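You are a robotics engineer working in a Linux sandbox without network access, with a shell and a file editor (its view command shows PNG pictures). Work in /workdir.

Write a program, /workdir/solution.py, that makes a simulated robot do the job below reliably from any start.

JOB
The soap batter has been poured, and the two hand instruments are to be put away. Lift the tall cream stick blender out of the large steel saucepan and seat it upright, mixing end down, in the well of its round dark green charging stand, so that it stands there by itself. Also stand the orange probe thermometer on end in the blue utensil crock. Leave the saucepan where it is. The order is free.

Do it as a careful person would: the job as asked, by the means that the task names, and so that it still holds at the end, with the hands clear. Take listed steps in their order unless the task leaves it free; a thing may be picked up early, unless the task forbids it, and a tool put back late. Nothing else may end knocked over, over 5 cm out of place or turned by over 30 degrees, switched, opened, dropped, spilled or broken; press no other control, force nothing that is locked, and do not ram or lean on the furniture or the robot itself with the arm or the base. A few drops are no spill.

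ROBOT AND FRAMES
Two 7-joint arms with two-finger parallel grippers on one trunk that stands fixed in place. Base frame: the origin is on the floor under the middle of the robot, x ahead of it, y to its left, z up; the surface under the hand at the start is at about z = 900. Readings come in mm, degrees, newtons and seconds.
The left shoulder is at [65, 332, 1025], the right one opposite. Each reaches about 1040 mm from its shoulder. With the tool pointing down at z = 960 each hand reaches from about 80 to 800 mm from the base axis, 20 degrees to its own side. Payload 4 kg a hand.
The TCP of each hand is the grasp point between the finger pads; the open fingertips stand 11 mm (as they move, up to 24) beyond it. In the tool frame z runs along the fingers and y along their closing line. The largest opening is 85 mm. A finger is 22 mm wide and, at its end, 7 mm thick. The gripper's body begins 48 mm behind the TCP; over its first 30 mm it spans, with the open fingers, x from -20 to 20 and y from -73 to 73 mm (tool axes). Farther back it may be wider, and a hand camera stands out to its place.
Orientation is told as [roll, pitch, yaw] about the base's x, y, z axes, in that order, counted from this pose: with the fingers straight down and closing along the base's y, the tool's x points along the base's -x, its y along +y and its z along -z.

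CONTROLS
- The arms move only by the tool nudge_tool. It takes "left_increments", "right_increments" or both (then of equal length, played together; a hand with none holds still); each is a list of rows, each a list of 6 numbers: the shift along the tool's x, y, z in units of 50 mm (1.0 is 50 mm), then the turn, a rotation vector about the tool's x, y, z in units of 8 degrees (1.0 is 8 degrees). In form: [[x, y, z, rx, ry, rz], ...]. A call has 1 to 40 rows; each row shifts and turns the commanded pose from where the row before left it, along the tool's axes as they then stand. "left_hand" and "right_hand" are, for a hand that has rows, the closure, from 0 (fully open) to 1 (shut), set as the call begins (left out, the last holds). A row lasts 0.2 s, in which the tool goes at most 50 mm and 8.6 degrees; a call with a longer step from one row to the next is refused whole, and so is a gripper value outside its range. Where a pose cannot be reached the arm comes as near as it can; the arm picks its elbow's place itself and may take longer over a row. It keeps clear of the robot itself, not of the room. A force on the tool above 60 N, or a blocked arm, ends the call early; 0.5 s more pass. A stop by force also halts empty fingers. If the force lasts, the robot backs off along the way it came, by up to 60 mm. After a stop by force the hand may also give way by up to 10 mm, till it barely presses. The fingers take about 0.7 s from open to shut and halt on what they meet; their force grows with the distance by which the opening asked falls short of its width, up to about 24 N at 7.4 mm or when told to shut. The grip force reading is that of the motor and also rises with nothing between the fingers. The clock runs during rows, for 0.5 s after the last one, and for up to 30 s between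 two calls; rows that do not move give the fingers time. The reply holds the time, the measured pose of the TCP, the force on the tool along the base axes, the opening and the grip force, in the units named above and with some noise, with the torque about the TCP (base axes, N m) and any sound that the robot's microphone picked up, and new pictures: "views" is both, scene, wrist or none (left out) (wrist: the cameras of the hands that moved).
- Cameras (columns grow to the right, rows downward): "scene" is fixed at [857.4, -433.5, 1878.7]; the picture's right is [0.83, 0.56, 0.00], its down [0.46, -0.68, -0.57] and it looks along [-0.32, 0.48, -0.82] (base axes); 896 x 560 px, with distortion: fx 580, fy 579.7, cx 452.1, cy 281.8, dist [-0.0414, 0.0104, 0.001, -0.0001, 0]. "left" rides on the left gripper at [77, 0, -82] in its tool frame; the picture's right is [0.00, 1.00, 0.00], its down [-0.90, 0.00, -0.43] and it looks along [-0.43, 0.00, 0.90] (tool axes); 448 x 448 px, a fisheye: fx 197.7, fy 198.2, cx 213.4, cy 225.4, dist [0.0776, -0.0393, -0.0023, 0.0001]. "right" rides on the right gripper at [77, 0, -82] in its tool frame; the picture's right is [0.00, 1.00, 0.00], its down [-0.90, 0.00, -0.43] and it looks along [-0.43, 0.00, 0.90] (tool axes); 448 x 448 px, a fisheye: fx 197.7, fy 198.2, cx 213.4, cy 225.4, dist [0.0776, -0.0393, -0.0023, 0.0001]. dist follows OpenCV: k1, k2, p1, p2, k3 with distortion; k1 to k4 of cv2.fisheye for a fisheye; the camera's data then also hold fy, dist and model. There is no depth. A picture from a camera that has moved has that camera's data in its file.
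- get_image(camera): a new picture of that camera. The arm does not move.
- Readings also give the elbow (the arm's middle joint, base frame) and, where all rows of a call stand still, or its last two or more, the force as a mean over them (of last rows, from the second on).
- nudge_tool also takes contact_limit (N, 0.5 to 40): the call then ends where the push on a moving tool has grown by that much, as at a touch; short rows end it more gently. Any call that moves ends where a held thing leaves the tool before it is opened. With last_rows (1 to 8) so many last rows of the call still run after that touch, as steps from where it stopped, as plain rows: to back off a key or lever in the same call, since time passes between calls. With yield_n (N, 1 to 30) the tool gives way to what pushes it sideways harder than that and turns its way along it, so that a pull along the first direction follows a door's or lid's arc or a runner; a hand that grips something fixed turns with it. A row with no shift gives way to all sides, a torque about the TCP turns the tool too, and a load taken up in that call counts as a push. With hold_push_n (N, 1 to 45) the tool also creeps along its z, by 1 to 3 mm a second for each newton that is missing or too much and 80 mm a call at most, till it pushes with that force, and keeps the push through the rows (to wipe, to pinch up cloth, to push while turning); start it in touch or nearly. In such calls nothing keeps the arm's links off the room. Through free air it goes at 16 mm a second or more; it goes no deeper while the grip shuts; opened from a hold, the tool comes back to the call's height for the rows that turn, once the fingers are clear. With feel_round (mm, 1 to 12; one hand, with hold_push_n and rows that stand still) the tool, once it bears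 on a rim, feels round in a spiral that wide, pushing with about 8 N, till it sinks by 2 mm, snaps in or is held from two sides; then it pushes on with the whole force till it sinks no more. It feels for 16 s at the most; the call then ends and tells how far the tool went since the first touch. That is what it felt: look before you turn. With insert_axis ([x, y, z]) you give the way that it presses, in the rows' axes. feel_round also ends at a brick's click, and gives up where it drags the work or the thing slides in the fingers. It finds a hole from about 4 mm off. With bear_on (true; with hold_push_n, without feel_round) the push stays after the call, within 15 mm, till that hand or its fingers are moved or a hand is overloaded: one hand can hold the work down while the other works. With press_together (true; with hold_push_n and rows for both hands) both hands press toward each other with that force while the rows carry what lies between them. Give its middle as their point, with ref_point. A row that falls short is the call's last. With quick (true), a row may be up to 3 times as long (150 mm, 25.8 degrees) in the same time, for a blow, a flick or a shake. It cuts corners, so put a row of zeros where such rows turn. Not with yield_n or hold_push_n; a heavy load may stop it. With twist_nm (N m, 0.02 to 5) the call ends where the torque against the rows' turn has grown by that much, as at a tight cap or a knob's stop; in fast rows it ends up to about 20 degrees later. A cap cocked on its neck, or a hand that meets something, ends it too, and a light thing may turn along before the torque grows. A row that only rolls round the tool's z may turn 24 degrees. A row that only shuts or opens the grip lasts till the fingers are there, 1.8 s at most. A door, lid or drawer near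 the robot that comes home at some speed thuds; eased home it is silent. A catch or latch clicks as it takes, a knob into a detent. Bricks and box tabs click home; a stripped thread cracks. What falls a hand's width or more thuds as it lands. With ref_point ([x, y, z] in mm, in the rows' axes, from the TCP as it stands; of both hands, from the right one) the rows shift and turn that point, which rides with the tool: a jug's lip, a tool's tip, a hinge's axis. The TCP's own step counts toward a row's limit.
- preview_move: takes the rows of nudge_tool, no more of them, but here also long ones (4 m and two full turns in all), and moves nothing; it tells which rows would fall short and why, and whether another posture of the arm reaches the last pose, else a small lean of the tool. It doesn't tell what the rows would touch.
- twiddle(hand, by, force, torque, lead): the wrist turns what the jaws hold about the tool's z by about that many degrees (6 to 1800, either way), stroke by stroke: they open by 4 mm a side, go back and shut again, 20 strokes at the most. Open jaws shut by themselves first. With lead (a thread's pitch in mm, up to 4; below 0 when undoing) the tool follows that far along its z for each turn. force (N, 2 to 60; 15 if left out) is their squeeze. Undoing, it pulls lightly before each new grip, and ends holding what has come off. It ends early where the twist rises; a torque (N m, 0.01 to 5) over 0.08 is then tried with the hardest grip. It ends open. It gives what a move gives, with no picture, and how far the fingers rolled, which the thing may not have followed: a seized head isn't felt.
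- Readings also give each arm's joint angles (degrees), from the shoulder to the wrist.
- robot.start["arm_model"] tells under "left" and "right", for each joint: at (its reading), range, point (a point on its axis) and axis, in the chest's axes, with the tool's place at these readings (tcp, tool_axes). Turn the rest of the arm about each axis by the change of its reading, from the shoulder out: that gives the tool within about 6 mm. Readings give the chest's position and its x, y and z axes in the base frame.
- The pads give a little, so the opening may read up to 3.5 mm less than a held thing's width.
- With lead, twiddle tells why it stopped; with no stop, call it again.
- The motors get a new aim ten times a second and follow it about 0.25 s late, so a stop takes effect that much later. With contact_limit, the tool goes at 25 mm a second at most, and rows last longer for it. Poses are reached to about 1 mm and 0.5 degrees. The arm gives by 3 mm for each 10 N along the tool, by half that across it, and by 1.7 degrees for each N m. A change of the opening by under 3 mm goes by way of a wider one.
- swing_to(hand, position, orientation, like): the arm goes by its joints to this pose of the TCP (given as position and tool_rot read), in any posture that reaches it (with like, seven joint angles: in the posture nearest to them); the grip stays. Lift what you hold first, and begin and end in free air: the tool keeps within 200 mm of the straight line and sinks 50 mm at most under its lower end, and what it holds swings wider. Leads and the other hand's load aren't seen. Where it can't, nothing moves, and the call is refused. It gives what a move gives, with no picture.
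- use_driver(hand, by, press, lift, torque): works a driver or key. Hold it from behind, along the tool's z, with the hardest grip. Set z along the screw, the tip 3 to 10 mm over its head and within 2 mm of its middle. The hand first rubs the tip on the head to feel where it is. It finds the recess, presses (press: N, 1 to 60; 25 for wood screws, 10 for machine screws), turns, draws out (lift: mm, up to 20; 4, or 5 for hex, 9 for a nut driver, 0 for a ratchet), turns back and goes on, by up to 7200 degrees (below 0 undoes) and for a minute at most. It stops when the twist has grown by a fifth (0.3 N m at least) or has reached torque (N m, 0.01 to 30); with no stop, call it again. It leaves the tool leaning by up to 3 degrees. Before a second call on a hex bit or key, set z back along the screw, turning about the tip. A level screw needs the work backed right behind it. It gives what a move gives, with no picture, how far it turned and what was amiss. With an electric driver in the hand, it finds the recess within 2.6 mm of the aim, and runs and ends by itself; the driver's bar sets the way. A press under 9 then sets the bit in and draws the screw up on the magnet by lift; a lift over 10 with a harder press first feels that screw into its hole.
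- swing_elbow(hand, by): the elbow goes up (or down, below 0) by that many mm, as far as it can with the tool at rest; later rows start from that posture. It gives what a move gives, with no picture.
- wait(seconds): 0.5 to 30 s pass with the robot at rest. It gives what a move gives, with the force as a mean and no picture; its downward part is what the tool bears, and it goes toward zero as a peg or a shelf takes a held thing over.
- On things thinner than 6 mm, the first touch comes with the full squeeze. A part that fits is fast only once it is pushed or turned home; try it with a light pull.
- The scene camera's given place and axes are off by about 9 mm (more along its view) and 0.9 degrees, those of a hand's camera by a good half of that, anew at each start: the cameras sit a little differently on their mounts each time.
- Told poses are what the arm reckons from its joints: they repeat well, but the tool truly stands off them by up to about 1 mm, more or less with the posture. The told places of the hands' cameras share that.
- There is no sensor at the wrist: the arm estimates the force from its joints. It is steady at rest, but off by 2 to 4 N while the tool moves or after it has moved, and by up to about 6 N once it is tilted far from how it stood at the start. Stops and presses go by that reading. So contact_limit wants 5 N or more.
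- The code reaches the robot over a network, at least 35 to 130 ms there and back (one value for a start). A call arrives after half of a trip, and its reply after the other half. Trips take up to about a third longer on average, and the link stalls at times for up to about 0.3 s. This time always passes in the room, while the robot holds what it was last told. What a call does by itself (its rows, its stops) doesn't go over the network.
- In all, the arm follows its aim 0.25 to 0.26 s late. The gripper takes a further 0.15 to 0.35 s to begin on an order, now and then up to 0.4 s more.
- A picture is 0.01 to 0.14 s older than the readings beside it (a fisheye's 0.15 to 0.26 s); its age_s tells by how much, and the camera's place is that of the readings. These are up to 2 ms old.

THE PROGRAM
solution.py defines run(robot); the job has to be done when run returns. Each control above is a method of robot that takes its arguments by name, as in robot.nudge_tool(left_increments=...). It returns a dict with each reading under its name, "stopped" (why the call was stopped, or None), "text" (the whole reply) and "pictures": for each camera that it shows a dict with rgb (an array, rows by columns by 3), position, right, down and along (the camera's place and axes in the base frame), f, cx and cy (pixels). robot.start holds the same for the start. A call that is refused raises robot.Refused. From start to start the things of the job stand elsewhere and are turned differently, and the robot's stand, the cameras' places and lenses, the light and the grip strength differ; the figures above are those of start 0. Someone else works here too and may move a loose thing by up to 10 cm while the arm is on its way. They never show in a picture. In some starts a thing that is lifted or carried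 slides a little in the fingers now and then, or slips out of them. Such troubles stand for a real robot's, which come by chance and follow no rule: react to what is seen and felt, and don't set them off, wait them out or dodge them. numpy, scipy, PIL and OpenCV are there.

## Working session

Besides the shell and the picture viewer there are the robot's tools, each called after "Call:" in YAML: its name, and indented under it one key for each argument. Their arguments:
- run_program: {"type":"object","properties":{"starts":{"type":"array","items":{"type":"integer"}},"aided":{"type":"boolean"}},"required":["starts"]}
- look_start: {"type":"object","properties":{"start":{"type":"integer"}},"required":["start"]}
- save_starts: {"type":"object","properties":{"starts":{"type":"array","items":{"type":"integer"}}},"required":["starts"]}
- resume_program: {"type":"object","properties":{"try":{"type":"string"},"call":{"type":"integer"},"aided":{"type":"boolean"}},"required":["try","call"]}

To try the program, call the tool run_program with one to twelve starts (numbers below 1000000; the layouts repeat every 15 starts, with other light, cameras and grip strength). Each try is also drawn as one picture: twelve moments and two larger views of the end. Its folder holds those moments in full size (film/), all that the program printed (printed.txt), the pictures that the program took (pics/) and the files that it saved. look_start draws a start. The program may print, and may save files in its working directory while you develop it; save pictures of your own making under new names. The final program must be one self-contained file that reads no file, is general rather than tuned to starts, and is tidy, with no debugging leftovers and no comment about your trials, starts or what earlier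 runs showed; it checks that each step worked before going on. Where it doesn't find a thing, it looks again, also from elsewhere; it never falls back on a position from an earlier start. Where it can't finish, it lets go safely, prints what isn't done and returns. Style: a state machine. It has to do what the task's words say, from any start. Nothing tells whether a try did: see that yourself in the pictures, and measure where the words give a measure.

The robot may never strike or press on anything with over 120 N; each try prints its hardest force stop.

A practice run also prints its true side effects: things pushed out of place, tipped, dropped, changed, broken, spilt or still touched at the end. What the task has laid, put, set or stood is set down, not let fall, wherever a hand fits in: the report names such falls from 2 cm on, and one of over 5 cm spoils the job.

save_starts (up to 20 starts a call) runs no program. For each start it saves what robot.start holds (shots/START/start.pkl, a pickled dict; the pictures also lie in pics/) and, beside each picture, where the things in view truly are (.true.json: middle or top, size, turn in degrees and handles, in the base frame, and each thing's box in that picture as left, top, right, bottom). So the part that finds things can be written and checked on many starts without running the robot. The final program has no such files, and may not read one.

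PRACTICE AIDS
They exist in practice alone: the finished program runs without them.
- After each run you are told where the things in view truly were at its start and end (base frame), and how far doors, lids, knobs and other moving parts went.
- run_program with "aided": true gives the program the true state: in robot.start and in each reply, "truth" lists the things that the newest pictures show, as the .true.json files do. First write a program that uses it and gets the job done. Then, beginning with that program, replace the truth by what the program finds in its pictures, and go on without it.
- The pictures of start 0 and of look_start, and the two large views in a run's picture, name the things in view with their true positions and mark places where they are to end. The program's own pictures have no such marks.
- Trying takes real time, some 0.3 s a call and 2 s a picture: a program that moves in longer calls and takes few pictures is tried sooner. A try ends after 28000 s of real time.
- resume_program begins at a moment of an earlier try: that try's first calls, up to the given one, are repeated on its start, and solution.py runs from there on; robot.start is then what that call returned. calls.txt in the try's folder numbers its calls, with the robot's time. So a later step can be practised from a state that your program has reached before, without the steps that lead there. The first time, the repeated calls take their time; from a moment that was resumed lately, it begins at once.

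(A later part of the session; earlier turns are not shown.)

View /workdir/pics/m.png

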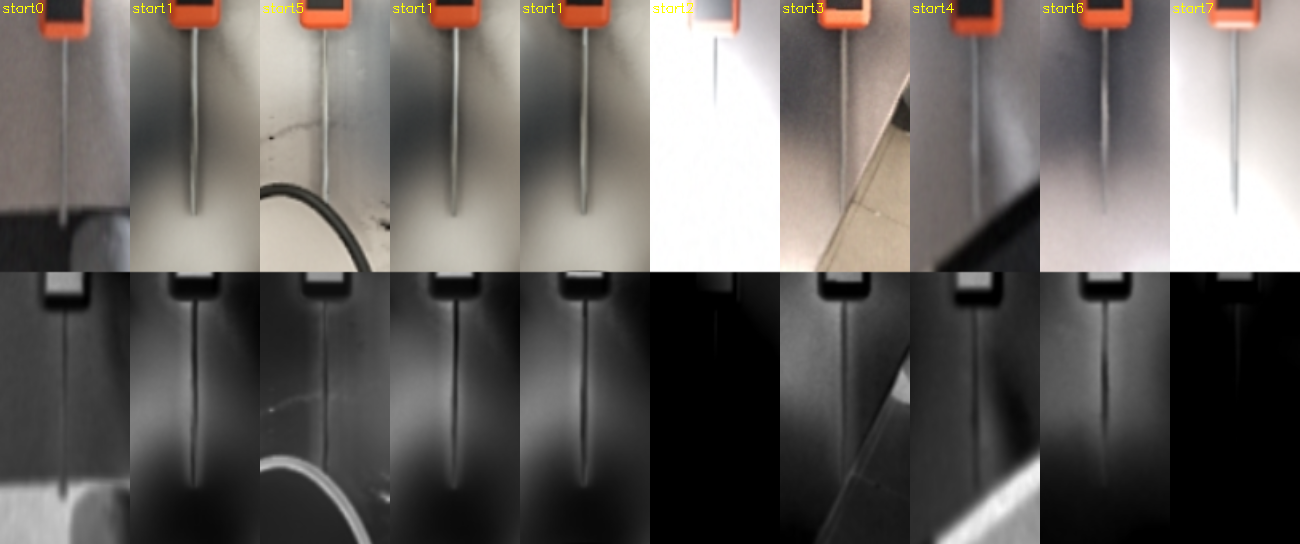

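```bash
cd /workdir/dev; ls; wc -l p*.py; cat p1_geom.py
```

```text
aided_job.py
base.py
build.sh
cam.py
data.py
draw.py
dry.sh
ed.py
m1.py
m2.py
mont.py
p1_geom.py
p2_kin.py
p3_old.py
p3_vision.py
p4_body.py
p4_body_aided.py
p5_job.py
p6_debug.py
t_at.py
t_dbg.py
t_find.py
t_kin.py
t_ov.py
t_plan.py
t_re.py
t_shape.py
t_sim.py
t_world.py
   143 p1_geom.py
   121 p2_kin.py
   403 p3_old.py
   438 p3_vision.py
   332 p4_body.py
   282 p4_body_aided.py
   393 p5_job.py
    19 p6_debug.py
  2131 total
"""Puts the thermometer into the utensil crock and the stick blender into its stand."""
import itertools
import warnings
from collections import namedtuple
from functools import partial

import cv2
import numpy as np
from scipy.linalg import block_diag
from scipy.spatial.distance import cdist
from scipy.spatial.transform import Rotation

HANDS = ('right', 'left')
UP = np.array([0.0, 0.0, 1.0])
TOOL_DOWN = np.diag([-1.0, 1.0, -1.0])

# Sizes in mm.
COUNTER = 900.0
WIDEST = 85.0
CAMERA = np.array([77.0, 0.0, -82.0])
STAND_RADIUS, STAND_HEIGHT, WELL_FLOOR = 56.0, 40.0, 12.0
CROCK_RADIUS, CROCK_HEIGHT, CROCK_FLOOR = 62.0, 160.0, 9.5
PAN_HEIGHT, PAN_FLOOR = 128.0, 5.0
PAN_REACH, HANDLE_REACH = 135.0, 290.0  # from the blender that stands in it
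BLENDER_HEIGHT, BLENDER_GRIP, BLENDER_WIDTH = 361.0, 272.0, 44.0
CASE_LENGTH, CASE_WIDTH, CASE_THICKNESS, PROBE_LENGTH = 94.0, 31.5, 17.0, 118.0

# The thermometer's frame lies in the middle of its case, x toward the probe, z out of its display.
# Those of the round things lie in the middle of their feet, z up. Balls (x, y, z, radius) cover them.
TIP = np.array([CASE_LENGTH / 2 + PROBE_LENGTH, 0, 0])
BALLS = {'thermometer': np.array([(x, 0, 0, 17) for x in (-34, -11, 11, 34)]
                                 + [(x, 0, 0, 3) for x in range(60, 170, 21)], float),
         'blender': np.array([(0, 0, 12, 33)] + [(0, 0, z, 12) for z in range(50, 180, 25)]
                             + [(0, 0, z, 26) for z in range(200, 350, 28)], float)}


# ---------------------------------------------------------------- geometry

class Pose(namedtuple('Pose', 'p R')):
    """A place p and axes R (as columns) in the base frame."""

    def __matmul__(self, other):
        return Pose(self.p + self.R @ other.p, self.R @ other.R)

    def inverse(self):
        return Pose(-self.R.T @ self.p, self.R.T)

    def at(self, points):
        return self.p + np.asarray(points, float) @ self.R.T

    def shifted(self, by):
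        return Pose(self.p + by, self.R)

    def backed(self, mm):
        return self.shifted(-mm * self.R[:, 2])

    def stepped(self, step):
        """Moved by a shift and a rotation vector (degrees) in its own axes."""
        return self @ Pose(step[:3], Rotation.from_rotvec(step[3:], degrees=True).as_matrix())

    def step_to(self, other):
        return np.concatenate([self.R.T @ (other.p - self.p), rotvec(self.R, other.R)])

    def transfer(self):
        """The matrix that turns a small step of the parent frame into this frame's own step."""
        lever = np.radians(np.cross(np.eye(3), self.p).T)
        return np.block([[self.R.T, self.R.T @ lever], [np.zeros((3, 3)), self.R.T]])

    def spread(self, errors):
        """The covariance of this frame's step if the parent frame's step has these errors."""
        scaled = self.transfer() * errors
        return scaled @ scaled.T


ORIGIN = Pose(np.zeros(3), np.eye(3))


def unit(v):
    v = np.asarray(v, float)
    return v / np.maximum(np.linalg.norm(v, axis=-1, keepdims=True), 1e-9)


def turn(axis, degrees):
    return Rotation.from_rotvec(unit(axis) * np.radians(degrees)).as_matrix()


def heading(degrees):
    return np.array([np.cos(np.radians(degrees)), np.sin(np.radians(degrees)), 0.0])


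def bearing(v):
    return float(np.degrees(np.arctan2(v[1], v[0])))


def angle_between(a, b):
    return np.degrees(np.arccos(np.clip(np.sum(unit(a) * unit(b), -1), -1, 1)))


def axes_from(z, x):
    """Axes with this z, whose x is as near to the given x as can be."""
    z = unit(z)
    x = unit(x - z * np.dot(x, z))
    return np.column_stack([x, np.cross(z, x), z])


def facing(azimuth, dip):
    """Tool axes that point along azimuth, dip degrees under level, with the camera on top."""
    return axes_from(heading(azimuth), UP) @ turn([0, 1, 0], -dip)


def rotvec(a, b):
    """The turn from axes a to axes b, in degrees about a's axes."""
    return Rotation.from_matrix(a.T @ b).as_rotvec(degrees=True)


def blend(a, b, t):
    step = Rotation.from_rotvec(rotvec(a.R, b.R) * t, degrees=True).as_matrix()
    return Pose(a.p + (b.p - a.p) * t, a.R @ step)


def line(*corners):
    """Closely spaced poses along straight lines through the corners."""
    poses = [corners[0]]
    for a, b in zip(corners, corners[1:]):
        count = int(max(np.linalg.norm(b.p - a.p) / 20, np.linalg.norm(rotvec(a.R, b.R)) / 6)) + 1
        poses += [blend(a, b, (i + 1) / count) for i in range(count)]
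    return poses


def rows_along(poses, mm, degrees):
    """Rows for nudge_tool that follow the poses, mm or degrees a row, starting and ending softly."""
    steps = [max(np.linalg.norm(b.p - a.p) / mm, np.linalg.norm(rotvec(a.R, b.R)) / degrees, 1e-6)
             for a, b in zip(poses, poses[1:])]
    marks = np.concatenate([[0], np.cumsum(steps)])
    count = int(marks[-1]) + 3
    speed = np.minimum(np.minimum(np.arange(count) + 1, count - np.arange(count)) / 3, 1)
    rows, last = [], poses[0]
    for mark in np.cumsum(speed) / speed.sum() * marks[-1]:
        i = min(np.searchsorted(marks, mark, 'right') - 1, len(steps) - 1)
        pose = blend(poses[i], poses[i + 1], (mark - marks[i]) / steps[i])
        rows.append([*map(float, last.R.T @ (pose.p - last.p) / 50), *map(float, rotvec(last.R, pose.R) / 8)])
        last = pose
    return rows
```

```bash
cd /workdir/dev; cat p2_kin.py
```

```text
# ---------------------------------------------------------------- arms and the room they need

def hand_balls(opening):
    """Balls (x, y, z, radius) in the tool frame that cover the hand, its camera and the wrist."""
    tip = np.interp(opening, [0, 32, 55, 85], [24, 22.5, 19.5, 11])
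    balls = [(0, 0, -z, 41) for z in (115, 160, 205, 250)]
    balls += [(0, 0, -310, 56), (80, 0, -97, 24), (-42, 0, -100, 25), (0, 0, -68, 26)]
    for side in (-1, 1):
        balls += [(0, 20 * side, -68, 21), (60, 25 * side, -155, 25)]
        for x in (-6, 6):
            balls += [(x, side * (opening / 2 + 5), tip - z, 5) for z in (5, 25)]
            balls += [(x, side * ((1 - t) * (opening / 2 + 22) + t * 60), (1 - t) * (tip - 43) - t * 76, 9)
                      for t in (0, 0.5, 1)]
    return np.array(balls, float)


def balls_at(pose, balls):
    return np.column_stack([pose.at(balls[:, :3]), balls[:, 3]])


def gaps(balls, posts, others=None):
    """For each set of balls, its least distance from upright posts (x, y, radius, top) and from other balls."""
    least = np.full(balls.shape[:-1], np.inf)
    for x, y, radius, top in posts:
        out = np.hypot(balls[..., 0] - x, balls[..., 1] - y) - radius
        over = balls[..., 2] - top
        apart = np.hypot(np.maximum(out, 0), np.maximum(over, 0)) + np.minimum(np.maximum(out, over), 0)
        least = np.minimum(least, apart)
    if others is not None:
        apart = cdist(balls[..., :3].reshape(-1, 3), others[:, :3]) - others[:, 3]
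        least = np.minimum(least, apart.min(1).reshape(least.shape))
    return (least - balls[..., 3]).min(-1)


def gap(balls, posts, others=None):
    return gaps(balls, posts, others).min()


class Arm:
    """The kinematics of one arm. Postures are rows of seven joint angles in degrees."""

    def __init__(self, model, chest):
        self.zero = np.array(model['at'])
        self.low, self.high = np.array(model['range']).T
        self.points = chest.at(model['point'])
        self.axes = unit(np.array(model['axis']) @ chest.R.T)
        tool = np.array(model['tool_axes'])
        self.tool = chest @ Pose(np.array(model['tcp']), axes_from(tool[2], tool[0]))
        self.shoulder = self.points[1]

    def chain(self, q):
        """For each posture: the joints' points and axes, and the tool's place and axes."""
        R, shift = np.tile(np.eye(3), (len(q), 1, 1)), np.zeros((len(q), 3))
        points, axes = [], []
        for point, axis, angle in zip(self.points, self.axes, np.radians(q - self.zero).T):
            points.append(R @ point + shift)
            axes.append(R @ axis)
            R = R @ Rotation.from_rotvec(np.outer(angle, axis)).as_matrix()
            shift = points[-1] - R @ point
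        return np.stack(points, 1), np.stack(axes, 1), R @ self.tool.p + shift, R @ self.tool.R

    def poses(self, q):
        return [Pose(p, R) for p, R in zip(*self.chain(q)[2:])]

    def balls(self, q, carried):
        """For each posture: the balls of the arm's links and those that ride with the tool."""
        points, _, p, R = self.chain(q)
        links = [points[:, a] + (points[:, b] - points[:, a]) * t
                 for a, b in ((1, 3), (3, 5)) for t in (0.25, 0.5, 0.75, 1)]
        centres = np.concatenate([np.stack(links, 1), p[:, None] + carried[:, :3] @ R.transpose(0, 2, 1)], 1)
        radii = np.concatenate([np.full(len(links), 55.0), carried[:, 3]])
        return np.concatenate([centres, np.tile(radii, (len(q), 1))[..., None]], -1)

    def solve(self, goals, q, rounds, easy=0.0):
        """Leads each posture to its goal; easy draws the elbow into the arm's upright plane."""
        places, turns = np.array([g.p for g in goals]), np.array([g.R for g in goals])
        q = np.array(q, float)
        for i in range(rounds):
            points, axes, p, R = self.chain(q)
            error = np.hstack([(places - p) / 300, Rotation.from_matrix(turns @ R.transpose(0, 2, 1)).as_rotvec()])
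            J = np.concatenate([np.cross(axes, p[:, None] - points) / 300, axes], -1)
            pull = np.zeros_like(q)
            if i < rounds - 4:
                pull[:, 2] = -easy * np.radians(q[:, 2])
                pull += 2 * easy * np.radians(np.clip(q, self.low + 20, self.high - 20) - q)
            rest = error - np.einsum('nij,ni->nj', J, pull)
            weights = np.linalg.solve(J.transpose(0, 2, 1) @ J + 2e-3 * np.eye(6), rest[..., None])
            step = np.degrees((J @ weights)[..., 0] + pull)
            step /= np.maximum(np.abs(step).max(1, keepdims=True) / 25, 1)
            q = np.clip(q + step, self.low, self.high)
        return q, np.linalg.norm(error, axis=1) < 0.01

    def strain(self, q):
        """A cost that grows near the joints' ends and with an elbow or forearm that is turned out."""
        room = np.minimum(q - self.low, self.high - q)
        cost = (np.maximum(22 - room, 0) ** 2).sum(-1) / 100 + (q[..., 2] / 50) ** 2 + (q[..., 4] / 110) ** 2
        cost += np.exp(-(q[..., 5] / 25) ** 2) * (q[..., 4] / 40) ** 2
        return np.where(room.min(-1) < 4, np.inf, cost)

    def postures(self, goals):
        """For each goal the easiest posture that reaches it, and its strain (infinite if there is none)."""
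        wrists = [(0, 70, -110), (0, 70, 0), (0, 70, 110), (0, -30, 0), (50, -50, -50), (-50, -50, 50)]
        seeds = []
        for goal in goals:
            swing = bearing(goal.backed(310).p - self.shoulder) * np.sign(self.axes[0, 2])
            seeds += [(swing, 20, 0, 80, *wrist) for wrist in wrists]
        q, reached = self.solve([goal for goal in goals for _ in wrists], seeds, 30, easy=0.3)
        cost = np.where(reached, self.strain(q), np.inf).reshape(len(goals), -1)
        return q.reshape(len(goals), -1, 7)[np.arange(len(goals)), cost.argmin(1)], cost.min(1)

    def follow(self, q, poses):
        """The postures in which the arm would follow the poses from q, as far as it can."""
        track = [np.asarray(q, float)]
        for pose in poses[1:]:
            q, reached = self.solve([pose], track[-1:], 4)
            if not reached[0] or np.abs(q[0] - track[-1]).max() > 25:
                break
            track.append(q[0])
        return np.array(track)
```

```bash
cd /workdir/dev; sed -n 1,420p p3_vision.py
```

```text
# ---------------------------------------------------------------- pictures

ORANGE, BLUE, TEAL, PALE, DARK = range(5)


def ramp(x, low, high):
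    return np.clip((x - low) / (high - low), 0, 1)


def paints(rgb):
    """How orange, blue, teal, pale and dark each pixel looks, once the colour cast is taken out."""
    logs = np.log(rgb + 12)
    red, blue = logs[..., 0] - logs[..., 1], logs[..., 2] - logs[..., 1]
    grey = (rgb.min(-1) > 45) & (rgb.max(-1) < 245) & (np.hypot(red, blue) < 0.3)
    red, blue, light = (c - np.median(c[grey]) for c in (red, blue, logs.max(-1)))
    hue, tint = np.degrees(np.arctan2(blue, red)), np.hypot(red, blue)

    def hued(middle, width, weak, strong):
        return ramp(np.abs((hue - middle + 180) % 360 - 180), width + 14, width) * ramp(tint, weak, strong)

    return np.stack([hued(-28, 18, 0.1, 0.35), hued(133, 16, 0.15, 0.45), hued(172, 14, 0.1, 0.28),
                     ramp(tint, 0.3, 0.15) * ramp(light, -0.7, -0.2), ramp(light, 0.4, -2.0)])


class Picture:
    """A picture with its camera's lens and pose; screens are balls that hide what lies behind them."""

    def __init__(self, data, mount, screens):
        self.lens = data
        self.told = Pose(np.array(data['position']), axes_from(data['along'], np.array(data['right'])))
        self.pose = self.told @ mount
        self.rgb = cv2.GaussianBlur(data['rgb'].astype(np.float32), (0, 0), 0.6)
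        self.paints = paints(self.rgb)
        height, width = self.rgb.shape[:2]
        self.depth = np.zeros((height, width), np.float32)
        self.depth[3:-3, 3:-3] = np.inf
        if data['model'] == 'fisheye':
            rows, columns = np.indices((height, width))
            self.depth[np.hypot(columns - data['cx'], rows - data['cy']) > 0.495 * width] = 0
        reach = np.linalg.norm(screens[:, :3] - self.pose.p, axis=1)
        for pixel, distance, radius in zip(self.project(screens[:, :3]), reach, screens[:, 3] + 3):
            if distance > radius + 25 and np.abs(pixel).max() < 3000:
                cover = cv2.circle(np.zeros((height, width), np.uint8), pixel.astype(int).tolist(),
                                   int(data['f'] * np.arcsin(radius / distance)), 1, -1) > 0
                self.depth[cover] = np.minimum(self.depth[cover], distance)

    def project(self, points):
        x, y, z = np.moveaxis((points - self.pose.p) @ self.pose.R, -1, 0)
        k = self.lens['dist']
        off = np.hypot(x, y) + 1e-9
        angle = np.arctan2(off, z)
        if self.lens['model'] == 'fisheye':
            scale = angle * np.polyval([*k[3::-1], 1], angle ** 2) / off
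            u, v = x * scale, y * scale
        else:
            a, b = x / np.maximum(z, 1), y / np.maximum(z, 1)
            r2 = a * a + b * b
            scale = np.polyval([k[4], k[1], k[0], 1], r2)
            u = a * scale + 2 * k[2] * a * b + k[3] * (r2 + 2 * a * a)
            v = b * scale + 2 * k[3] * a * b + k[2] * (r2 + 2 * b * b)
        pixels = np.stack([self.lens['f'] * u + self.lens['cx'], self.lens['fy'] * v + self.lens['cy']], -1) - 0.5
        return np.where(angle[..., None] < 1.35, pixels, -1e4)

    def index(self, pixels):
        columns, rows = np.moveaxis(np.rint(pixels).astype(int), -1, 0)
        return np.clip(rows, 0, self.depth.shape[0] - 1), np.clip(columns, 0, self.depth.shape[1] - 1)

    def paint_at(self, paint, points):
        """How much the points show that paint, and whether they are in view."""
        index = self.index(self.project(points))
        seen = np.linalg.norm(points - self.pose.p, axis=-1) < self.depth[index]
        return self.paints[(paint, *index)], seen

    def edge_offsets(self, pixels, normals, paint, reach):
        """How far along each normal the paint ends, in pixels, and how plainly."""
        steps = np.arange(-int(2 * reach) - 6, int(2 * reach) + 7) / 2
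        spots = pixels[:, None] + steps[:, None] * normals[:, None]
        aside = normals[:, None, ::-1] * [1, -1]
        colour = sum(cv2.remap(self.rgb, (spots + side * aside).astype(np.float32), None, cv2.INTER_LINEAR)
                     for side in (-1, 0, 1)) / 3
        slope = np.linalg.norm(colour[:, 6:-4] - colour[:, 4:-6], axis=-1)
        share = self.paints[(paint[:, None], *self.index(spots))]
        drop = np.maximum(share[:, 2:-10], share[:, 4:-8]) - np.minimum(share[:, 8:-4], share[:, 10:-2])
        before, peak, after = slope[:, :-2], slope[:, 1:-1], slope[:, 2:]
        plain = ramp(drop, 0.05, 0.35) * (peak >= before) * (peak > after) * ramp(peak, 2, 10)
        best = (plain * peak ** 0.5 * np.exp(-0.5 * (steps[6:-6] / reach) ** 2)).argmax(1)
        before, peak, after, plain = (a[np.arange(len(best)), best] for a in (before, peak, after, plain))
        fine = np.clip((after - before) / np.maximum(4 * peak - 2 * (before + after), 1e-6), -0.5, 0.5)
        return steps[6:-6][best] + fine / 2, plain


# ---------------------------------------------------------------- how the things look

# An edge is a row: its point, its direction, the way out of the paint, the paint; all in the thing's frame.
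# A patch is a row: its point, a paint, and a weight that is below 0 where the paint must not be.

def edge_rows(points, directions, outward, paint):
    parts = np.broadcast_arrays(points, directions, outward)
    return np.column_stack([*parts, np.full(len(parts[0]), paint)])


def ring(eye, z, radius, normal, outward, paint):
    """The part of a level circle that faces the eye; normal and outward are given as (radial, up)."""
    radial = np.array([heading(a) for a in range(0, 360, 12)])
    points = radius * radial + z * UP
    facing_eye = np.sum(unit(eye - points) * unit(normal[0] * radial + normal[1] * UP), 1) > 0.25
    return edge_rows(points, np.cross(UP, radial), outward[0] * radial + outward[1] * UP, paint)[facing_eye]


def flanks(eye, lower, upper, count, paint):
    """The two outlines of a cone between two circles, each given as (z, radius)."""
    z, radius = np.linspace(lower, upper, count).T
    slope = (upper[1] - lower[1]) / (upper[0] - lower[0])
    cosine = (lower[1] + slope * (eye[2] - lower[0])) / max(np.hypot(*eye[:2]), 1)
    if abs(cosine) > 0.9:
        return np.zeros((0, 10))
    sides = [heading(bearing(eye) + side * np.degrees(np.arccos(cosine))) for side in (-1, 1)]
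    return np.vstack([edge_rows(np.outer(radius, out) + np.outer(z, UP), UP + slope * out, out - slope * UP, paint)
                      for out in sides])


def stand_edges(eye):
    return [ring(eye, 39.8, 38.7, (0, 1), (1, 0), DARK), ring(eye, 38.5, 43, (-1, -0.4), (1, 1), TEAL),
            flanks(eye, (12, 54.2), (22, 51), 3, TEAL), flanks(eye, (27, 49), (36, 44.5), 3, TEAL)]


def crock_edges(eye):
    return [ring(eye, 158.5, 60, (1, 0.5), (-1, 1), BLUE), flanks(eye, (25, 58.4), (130, 58.6), 8, BLUE),
            flanks(eye, (149, 61.5), (155, 61.5), 2, BLUE)]


def blender_edges(eye):
    return [ring(eye, 344.5, 22.2, (1, 0), (0, -1), TEAL), flanks(eye, (347, 22.6), (353, 22.3), 3, TEAL),
            ring(eye, 199.5, 22, (1, 0), (0, 1), TEAL), ring(eye, 185.5, 22.2, (1, 0), (0, -1), TEAL),
            flanks(eye, (190, 23), (196, 23), 3, TEAL)]


def case_edges(eye, width, height, face_up):
    """The outline of the thermometer's case, a box with rounded edges, and the borders of its display and key."""
    rounding = 5.5
    core = np.array([CASE_LENGTH, width, height]) / 2 - rounding
    display, key = np.array([22.8, 11.1]), np.array([heading(a) for a in range(0, 360, 45)])
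    outline, face = [], [edge_rows([-30.2, 0, 9] + 4.3 * key, np.cross(UP, key), key, DARK)]
    for axis, side in itertools.product((0, 1), (-1, 1)):
        along, out = np.eye(3)[axis], side * np.eye(3)[1 - axis]
        spread = np.outer(np.linspace(-0.85, 0.85, (8, 4)[axis]), along)
        face.append(edge_rows([11.7, 0, 9] + out * display[1 - axis] + spread * display[axis], along, out, DARK))
        for corner in ((out + UP) * core, (out - UP) * core):
            normal = unit(np.cross(along, eye - corner))
            normal *= np.sign(normal @ corner)
            if (normal * corner >= 0).all():
                outline.append(edge_rows(corner + spread * core + rounding * normal, along, normal, ORANGE))
    return outline + (face if face_up and unit(eye)[2] > 0.3 else [])


def patches(paint, weight, xs, ys, zs):
    points = np.array(list(itertools.product(xs, ys, zs)), float)
    return np.column_stack([points, np.full(len(points), paint), np.full(len(points), weight / len(points))])


def arc(paint, weight, radius, azimuths, zs):
    return np.vstack([patches(paint, weight / len(azimuths), *radius * heading(a)[:2, None], zs) for a in azimuths])


def blank_case(width, height):
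    """The thermometer lying so that its display is not on top."""
    top, inner = [height / 2], width / 2 - 6
    return Shape(partial(case_edges, width=width, height=height, face_up=False), np.vstack([
        patches(ORANGE, 0.1, [10], [0], top), patches(ORANGE, 0.8, range(-40, 41, 16), [-inner, inner], top),
        patches(ORANGE, -0.4, [-35, 0, 35], [-inner - 14, inner + 14], top),
        patches(ORANGE, -0.4, [-57, 57], [-inner, inner], top)]), height / 2, 'blank')


# A shape is one way in which a thing may rest, with the height of its frame over the counter. Its first patch is
# its key. A round one turns the x of its patches toward the camera; a blank one looks the same from both ends.
Shape = namedtuple('Shape', 'edges patches height kind')
SHAPES = {
    'stand': [Shape(stand_edges, np.vstack([
        arc(TEAL, 0.1, 48, [0], [30]), arc(TEAL, 0.5, 49, range(-90, 91, 30), [12, 28]),
        arc(TEAL, 0.4, 38, range(105, 256, 30), [36]), arc(TEAL, -0.6, 65, [-110, -90, -70, 70, 90, 110], [14]),
        arc(TEAL, -0.4, 54, range(120, 241, 30), [46])]), 0.0, 'round')],
    'crock': [Shape(crock_edges, np.vstack([
        arc(BLUE, 0.1, 58, [0], [135]), arc(BLUE, 0.5, 55, range(-60, 61, 30), [30, 85]),
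        arc(BLUE, 0.4, 58, range(-60, 61, 20), [145]), arc(BLUE, -0.5, 70, [-90, 90], [60, 100, 140]),
        arc(BLUE, -0.7, 48, range(-60, 61, 30), [166])]), 0.0, 'round')],
    'blender': [Shape(blender_edges, np.vstack([
        arc(TEAL, 0.4, 21, [0, -40, 40], [352]), arc(TEAL, 0.25, 23, [-40, 0, 40], [193]),
        arc(PALE, 0.35, 22, [-30, 30], [212, 235, 260, 310, 330]), arc(TEAL, -0.6, 22, [-30, 0, 30], [212, 332]),
        patches(TEAL, -0.4, [0], [-33, 33], [193, 352])]), PAN_FLOOR, 'round')],
    'thermometer': [Shape(partial(case_edges, width=CASE_WIDTH, height=CASE_THICKNESS, face_up=True), np.vstack([
        patches(ORANGE, 0.1, [-20], [0], [8]), patches(ORANGE, 0.45, [-41, -31, -20], [-9, 9], [8]),
        patches(ORANGE, 0.2, [40], [-9, 0, 9], [8]), patches(ORANGE, 0.2, [-5, 10, 25], [-14, 14], [7]),
        patches(DARK, 0.3, [-6, 11, 28], [-6, 6], [9]), patches(DARK, -0.3, [-41, -20, 40], [-8, 8], [8]),
        patches(ORANGE, -0.6, [-6, 11, 28], [-6, 6], [9]), patches(ORANGE, -0.25, [-35, 0, 35], [-27, 27], [9]),
        patches(ORANGE, -0.2, [-60, 60], [-8, 8], [9])]), CASE_THICKNESS / 2, 'marked'),
        blank_case(CASE_WIDTH, CASE_THICKNESS), blank_case(CASE_THICKNESS, CASE_WIDTH)]}


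# ---------------------------------------------------------------- finding a thing in one picture

# A fitted pose, the further step that the picture alone asks for, that step's covariance, the share of edges met.
Fit = namedtuple('Fit', 'pose rest spread met')
MIRRORED = 7.0  # edges lower than this run into their own image in the counter


def match(picture, marks, places, axes):
    """How well the patches fit the picture at each of many poses, from about 1 down."""
    share, seen = picture.paint_at(marks[:, 3].astype(int), places[:, None] + marks[:, :3] @ axes.transpose(0, 2, 1))
    weights = marks[:, 4] * seen
    in_view = np.maximum(weights, 0).sum(1) / np.maximum(marks[:, 4], 0).sum()
    return (share * weights).sum(1) / np.maximum(in_view, 0.55)


def likely_poses(picture, shape, places, axes):
    """The few best fitting of the given poses, well apart, with their scores."""
    turned = axes
    if shape.kind == 'round':
        z = axes[:, :, 2]
        y = unit(np.cross(z, picture.pose.p - places))
        turned = np.stack([np.cross(y, z), y, z], -1)
    key = shape.patches[0]
    share, seen = picture.paint_at(int(key[3]), places + turned @ key[:3])
    keep = (share > 0.2) & seen
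    places, axes = places[keep], axes[keep]
    scores = match(picture, shape.patches, places, turned[keep])
    found = []
    while len(found) < 3 and scores.max(initial=0) > 0.35:
        i = scores.argmax()
        found.append((Pose(places[i], axes[i]), scores[i]))
        scores[np.linalg.norm(places - places[i], axis=1) < 20] = 0
    return found


def fit_edges(picture, shape, guess, play):
    """Fits the thing's edges to the picture; play is the covariance of its step away from the guess.

    A seventh unknown, the swell, is how many pixels blur adds to the painted areas.
    """
    pose, step, swell = guess, np.zeros(6), 0.0
    firmness = np.linalg.inv(block_diag(play, 0.3 ** 2))
    for mm in (7, 4, 2.5, 1.5, 1):
        edges = np.vstack(shape.edges(pose.inverse().at(picture.pose.p)))
        points = pose.at(edges[:, :3])
        usable = picture.paint_at(0, points)[1] & (points[:, 2] > COUNTER + MIRRORED)
        if usable.sum() < 12:
            return None
        edges, points = edges[usable], points[usable]
        pixels = picture.project(points)
        drift = np.stack([picture.project(points + axis) - pixels for axis in pose.R.T], -1)
        normals = unit(np.einsum('nij,nj->ni', drift, edges[:, 3:6])[:, ::-1] * [1, -1])
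        pull = np.einsum('ni,nij->nj', normals, drift)
        sign = np.sign(np.sum(pull * edges[:, 6:9], 1))[:, None]
        normals, pull = normals * sign, pull * sign
        J = np.column_stack([pull, np.radians(np.cross(edges[:, :3], pull)), np.ones(len(edges))])
        scale = np.median(np.linalg.norm(pull, axis=1))
        reach = float(np.clip(mm * scale, 2, 30))
        offsets, plain = picture.edge_offsets(pixels, normals, edges[:, 9].astype(int), reach)
        change, past = np.append(np.zeros(6), swell), np.append(step, 0)
        for width in (reach, reach * 0.7, reach * 0.5):
            weights = plain / (1 + ((offsets - J @ change) / width) ** 2) ** 2 / np.hypot(0.6, 0.3 * scale) ** 2
            information = J.T @ (J * weights[:, None])
            change = np.linalg.solve(information + firmness, J.T @ (weights * offsets) - firmness @ past)
        pose, step, swell = pose.stepped(change[:6]), step + change[:6], change[6]
    misses = offsets - J @ change
    spread = np.linalg.inv(information + np.diag([1e-4] * 6 + [firmness[6, 6]]))
    rest = spread @ (J.T @ (weights * misses) - firmness[6] * swell)
    extent = np.linalg.norm(edges[plain > 0.3, :3].std(0)) if (plain > 0.3).sum() > 3 else 1.0
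    floor = ORIGIN.shifted(-edges[:, :3].mean(0)).spread([0.8] * 3 + [np.degrees(0.7 / extent)] * 3)
    DEBUG.update(edges=edges, misses=misses, plain=plain, pull=pull, pixels=pixels, normals=normals, offsets=offsets, swell=swell)
    return Fit(pose, rest[:6], spread[:6, :6] + floor, np.mean((plain > 0.3) & (np.abs(misses) < reach / 2)))


def probe_strength(picture, pose):
    """How plainly a thin line runs on from the front of a case that has this pose."""
    points = pose.at(np.mgrid[57:140:3.0, -8:9:1.0, 0:1].reshape(3, -1).T)
    pixels = picture.project(points).astype(np.float32).reshape(-1, 17, 2)
    light = np.log(cv2.remap(picture.rgb.mean(-1), pixels, None, cv2.INTER_LINEAR) + 12)
    ridge = np.minimum(np.abs(light[:, 5:-5] - light[:, :-10]), np.abs(light[:, 5:-5] - light[:, 10:]))
    seen = picture.paint_at(0, points)[1].reshape(-1, 17).all(1)
    return np.minimum(ridge[seen], 0.2).mean(0).max() if seen.sum() > 8 else 0.04


DEBUG = {}


# ---------------------------------------------------------------- what is known

CAMERAS = ('scene', 'left', 'right')
SLIDE = (4, 0.2, 4, 0.1, 4, 0.1)
END_FOR_END = Pose(np.zeros(3), np.diag([-1.0, -1.0, 1.0]))
Sighting = namedtuple('Sighting', 'camera told relative shape fit quality')


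def resting_poses(shape, low, high, height):
    """Places and axes that cover a rectangle of the counter."""
    places = np.mgrid[low[0]:high[0]:5.0, low[1]:high[1]:5.0, height:height + 1].reshape(3, -1).T
    axes = np.array([turn(UP, yaw) for yaw in range(0, {'round': 1, 'blank': 180, 'marked': 360}[shape.kind], 12)])
    return np.repeat(places, len(axes), 0), np.tile(axes, (len(places), 1, 1))


def slid_poses(tool, held, thing):
    """Poses that a held thing may have after sliding and pivoting between the pads, the likeliest first."""
    shifts, lengthwise = (range(-100, 11, 10), held.R[:, 2]) if thing == 'blender' else (range(-30, 31, 10), held.R[:, 0])
    slides = sorted(itertools.product(shifts, range(-18, 19, 6)), key=lambda s: abs(s[0]) + 5 * abs(s[1]))
    return (tool @ Pose(np.zeros(3), turn([0, 1, 0], pitch)) @ held.shifted(shift * lengthwise) for shift, pitch in slides[:50])


class World:
    """The things' poses and the cameras' mount errors, kept in one Kalman filter.

    A held thing's pose is kept in its hand's frame. Errors are steps in each pose's own axes.
    """

    def __init__(self, body):
        self.body = body
        self.slots = {name: slice(6 * i, 6 * i + 6) for i, name in enumerate(CAMERAS + tuple(SHAPES))}
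        self.covariance = np.zeros((6 * len(self.slots),) * 2)
        self.poses, self.shapes, self.holders, self.pictures = {}, {}, {}, {}
        self.handled = {}  # for each thing that a hand has held, the way its x last pointed
        for camera in CAMERAS:
            self.place(camera, ORIGIN, [5, 5, 13] + [0.65] * 3 if camera == 'scene' else [3, 3, 7] + [0.35] * 3)

    def pose(self, thing):
        hand = self.holders.get(thing)
        return self.body.pose(hand) @ self.poses[thing] if hand else self.poses[thing]

    def place(self, name, pose, errors):
        slot = self.slots[name]
        self.poses[name] = pose
        self.covariance[slot] = self.covariance[:, slot] = 0
        self.loosen(name, ORIGIN.spread(errors))

    def loosen(self, name, spread):
        self.covariance[self.slots[name], self.slots[name]] += spread

    def forget(self, thing):
        self.poses.pop(thing, None)

    def hand_over(self, thing, hand, errors):
        """Notes that the hand has taken the thing or, with None, that it was let go."""
        pose = self.pose(thing)
        self.poses[thing] = self.body.pose(hand).inverse() @ pose if hand else pose
        self.holders[thing], self.handled[thing] = hand, pose.R[:, 0]
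        self.loosen(thing, ORIGIN.spread(errors))

    def held_fits(self, picture, thing):
        """Fits of a held thing in the picture, each with its shape and quality."""
        shape, held = self.shapes[thing], self.poses[thing]
        for guess in slid_poses(self.body.pose(self.holders[thing]), held, thing):
            fit = fit_edges(picture, shape, guess, held.spread([5, 3, 4, 1, 3, 2]))
            if fit and fit.met > 0.55:
                yield shape, fit, fit.met ** 2
            if not fit or fit.met > 0.7:
                return

    def resting_fits(self, picture, thing):
        """Fits of a thing that stands or lies, near where it was if that is known."""
        last = self.poses.get(thing)
        low, high = (last.p - 140, last.p + 140) if last else ((250, -750), (1050, 750))
        guesses = [(self.shapes[thing], last, 0.6)] if last else []
        for shape in SHAPES[thing] if thing in self.handled else SHAPES[thing][:1]:
            height = last.p[2] if last and shape.kind == 'round' else COUNTER + shape.height
            found = likely_poses(picture, shape, *resting_poses(shape, low, high, height))
            guesses += [(shape, guess, score) for guess, score in found]
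        for shape, guess, score in guesses:
            if last and shape.kind == 'round':
                guess = Pose(guess.p, axes_from(guess.R[:, 2], last.R[:, 0]))
            play = ORIGIN.spread([10, 10, 6, 1, 1, 1 if shape.kind == 'round' else 10])
            fit = fit_edges(picture, shape, guess, play)
            if fit and shape.kind == 'blank':
                lead = probe_strength(picture, fit.pose) - probe_strength(picture, fit.pose @ END_FOR_END)
                DEBUG.setdefault('lead', []).append((round(lead, 3), round(bearing(fit.pose.R[:, 0]))))
                if lead + 0.04 * fit.pose.R[:, 0] @ self.handled[thing] < 0:
                    fit = fit_edges(picture, shape, fit.pose @ END_FOR_END, play)
            if fit and fit.met > 0.35 and score * fit.met > 0.25:
                yield shape, fit, score * fit.met

    def compare(self, thing, sighting):
        """What the sighting differs by from the belief, how that hangs on the errors, and its covariance."""
        expected = (sighting.told @ self.poses[sighting.camera]).inverse() @ self.pose(thing)
        H = np.zeros((6, len(self.covariance)))
        H[:, self.slots[thing]] = np.eye(6)
        H[:, self.slots[sighting.camera]] = -sighting.relative.transfer()
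        return expected.step_to(sighting.relative) + sighting.fit.rest, H, H @ self.covariance @ H.T + sighting.fit.spread

    def agrees(self, thing, sighting):
        if thing not in self.poses or sighting.shape is not self.shapes[thing]:
            return False
        miss, _, spread = self.compare(thing, sighting)
        DEBUG['chi'] = miss @ np.linalg.solve(spread, miss)
        return miss @ np.linalg.solve(spread, miss) < 25

    def fuse(self, thing, sighting):
        miss, H, spread = self.compare(thing, sighting)
        gain = np.linalg.solve(spread, H @ self.covariance).T
        self.covariance -= gain @ spread @ gain.T
        for name, pose in self.poses.items():
            self.poses[name] = pose.stepped((gain @ miss)[self.slots[name]])

    def restart(self, thing, sighting):
        """Takes the thing to be where this sighting puts it, whatever was believed."""
        pose, shape, hand = sighting.fit.pose, sighting.shape, self.holders.get(thing)
        self.shapes[thing] = shape
        if hand:
            self.place(thing, self.body.pose(hand).inverse() @ pose, [1, 1, 1, 1, 1, 1])
            self.loosen(thing, self.poses[thing].spread([20, 3, 20, 1, 20, 1]))
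        else:
            level = Pose(np.append(pose.p[:2], COUNTER + shape.height), axes_from(UP, pose.R[:, 0]))
            self.place(thing, level, [50, 50, 6 if thing == 'blender' else 0.7, 0.3, 0.3, 0.1 if shape.kind == 'round' else 20])

    def see(self, pictures, things):
        """Takes in new pictures; gives the cameras that show each of the things."""
        screens = np.vstack([self.body.arms[hand].balls(self.body.joints(hand)[None], hand_balls(self.body.opening(hand)))[0]
                             for hand in HANDS])
        if 'blender' in self.poses:
            screens = np.vstack([screens, balls_at(self.pose('blender'), BALLS['blender'][:4])])
        self.pictures = {camera: Picture(data, self.poses[camera], screens) for camera, data in pictures.items()}
        shown = {}
```

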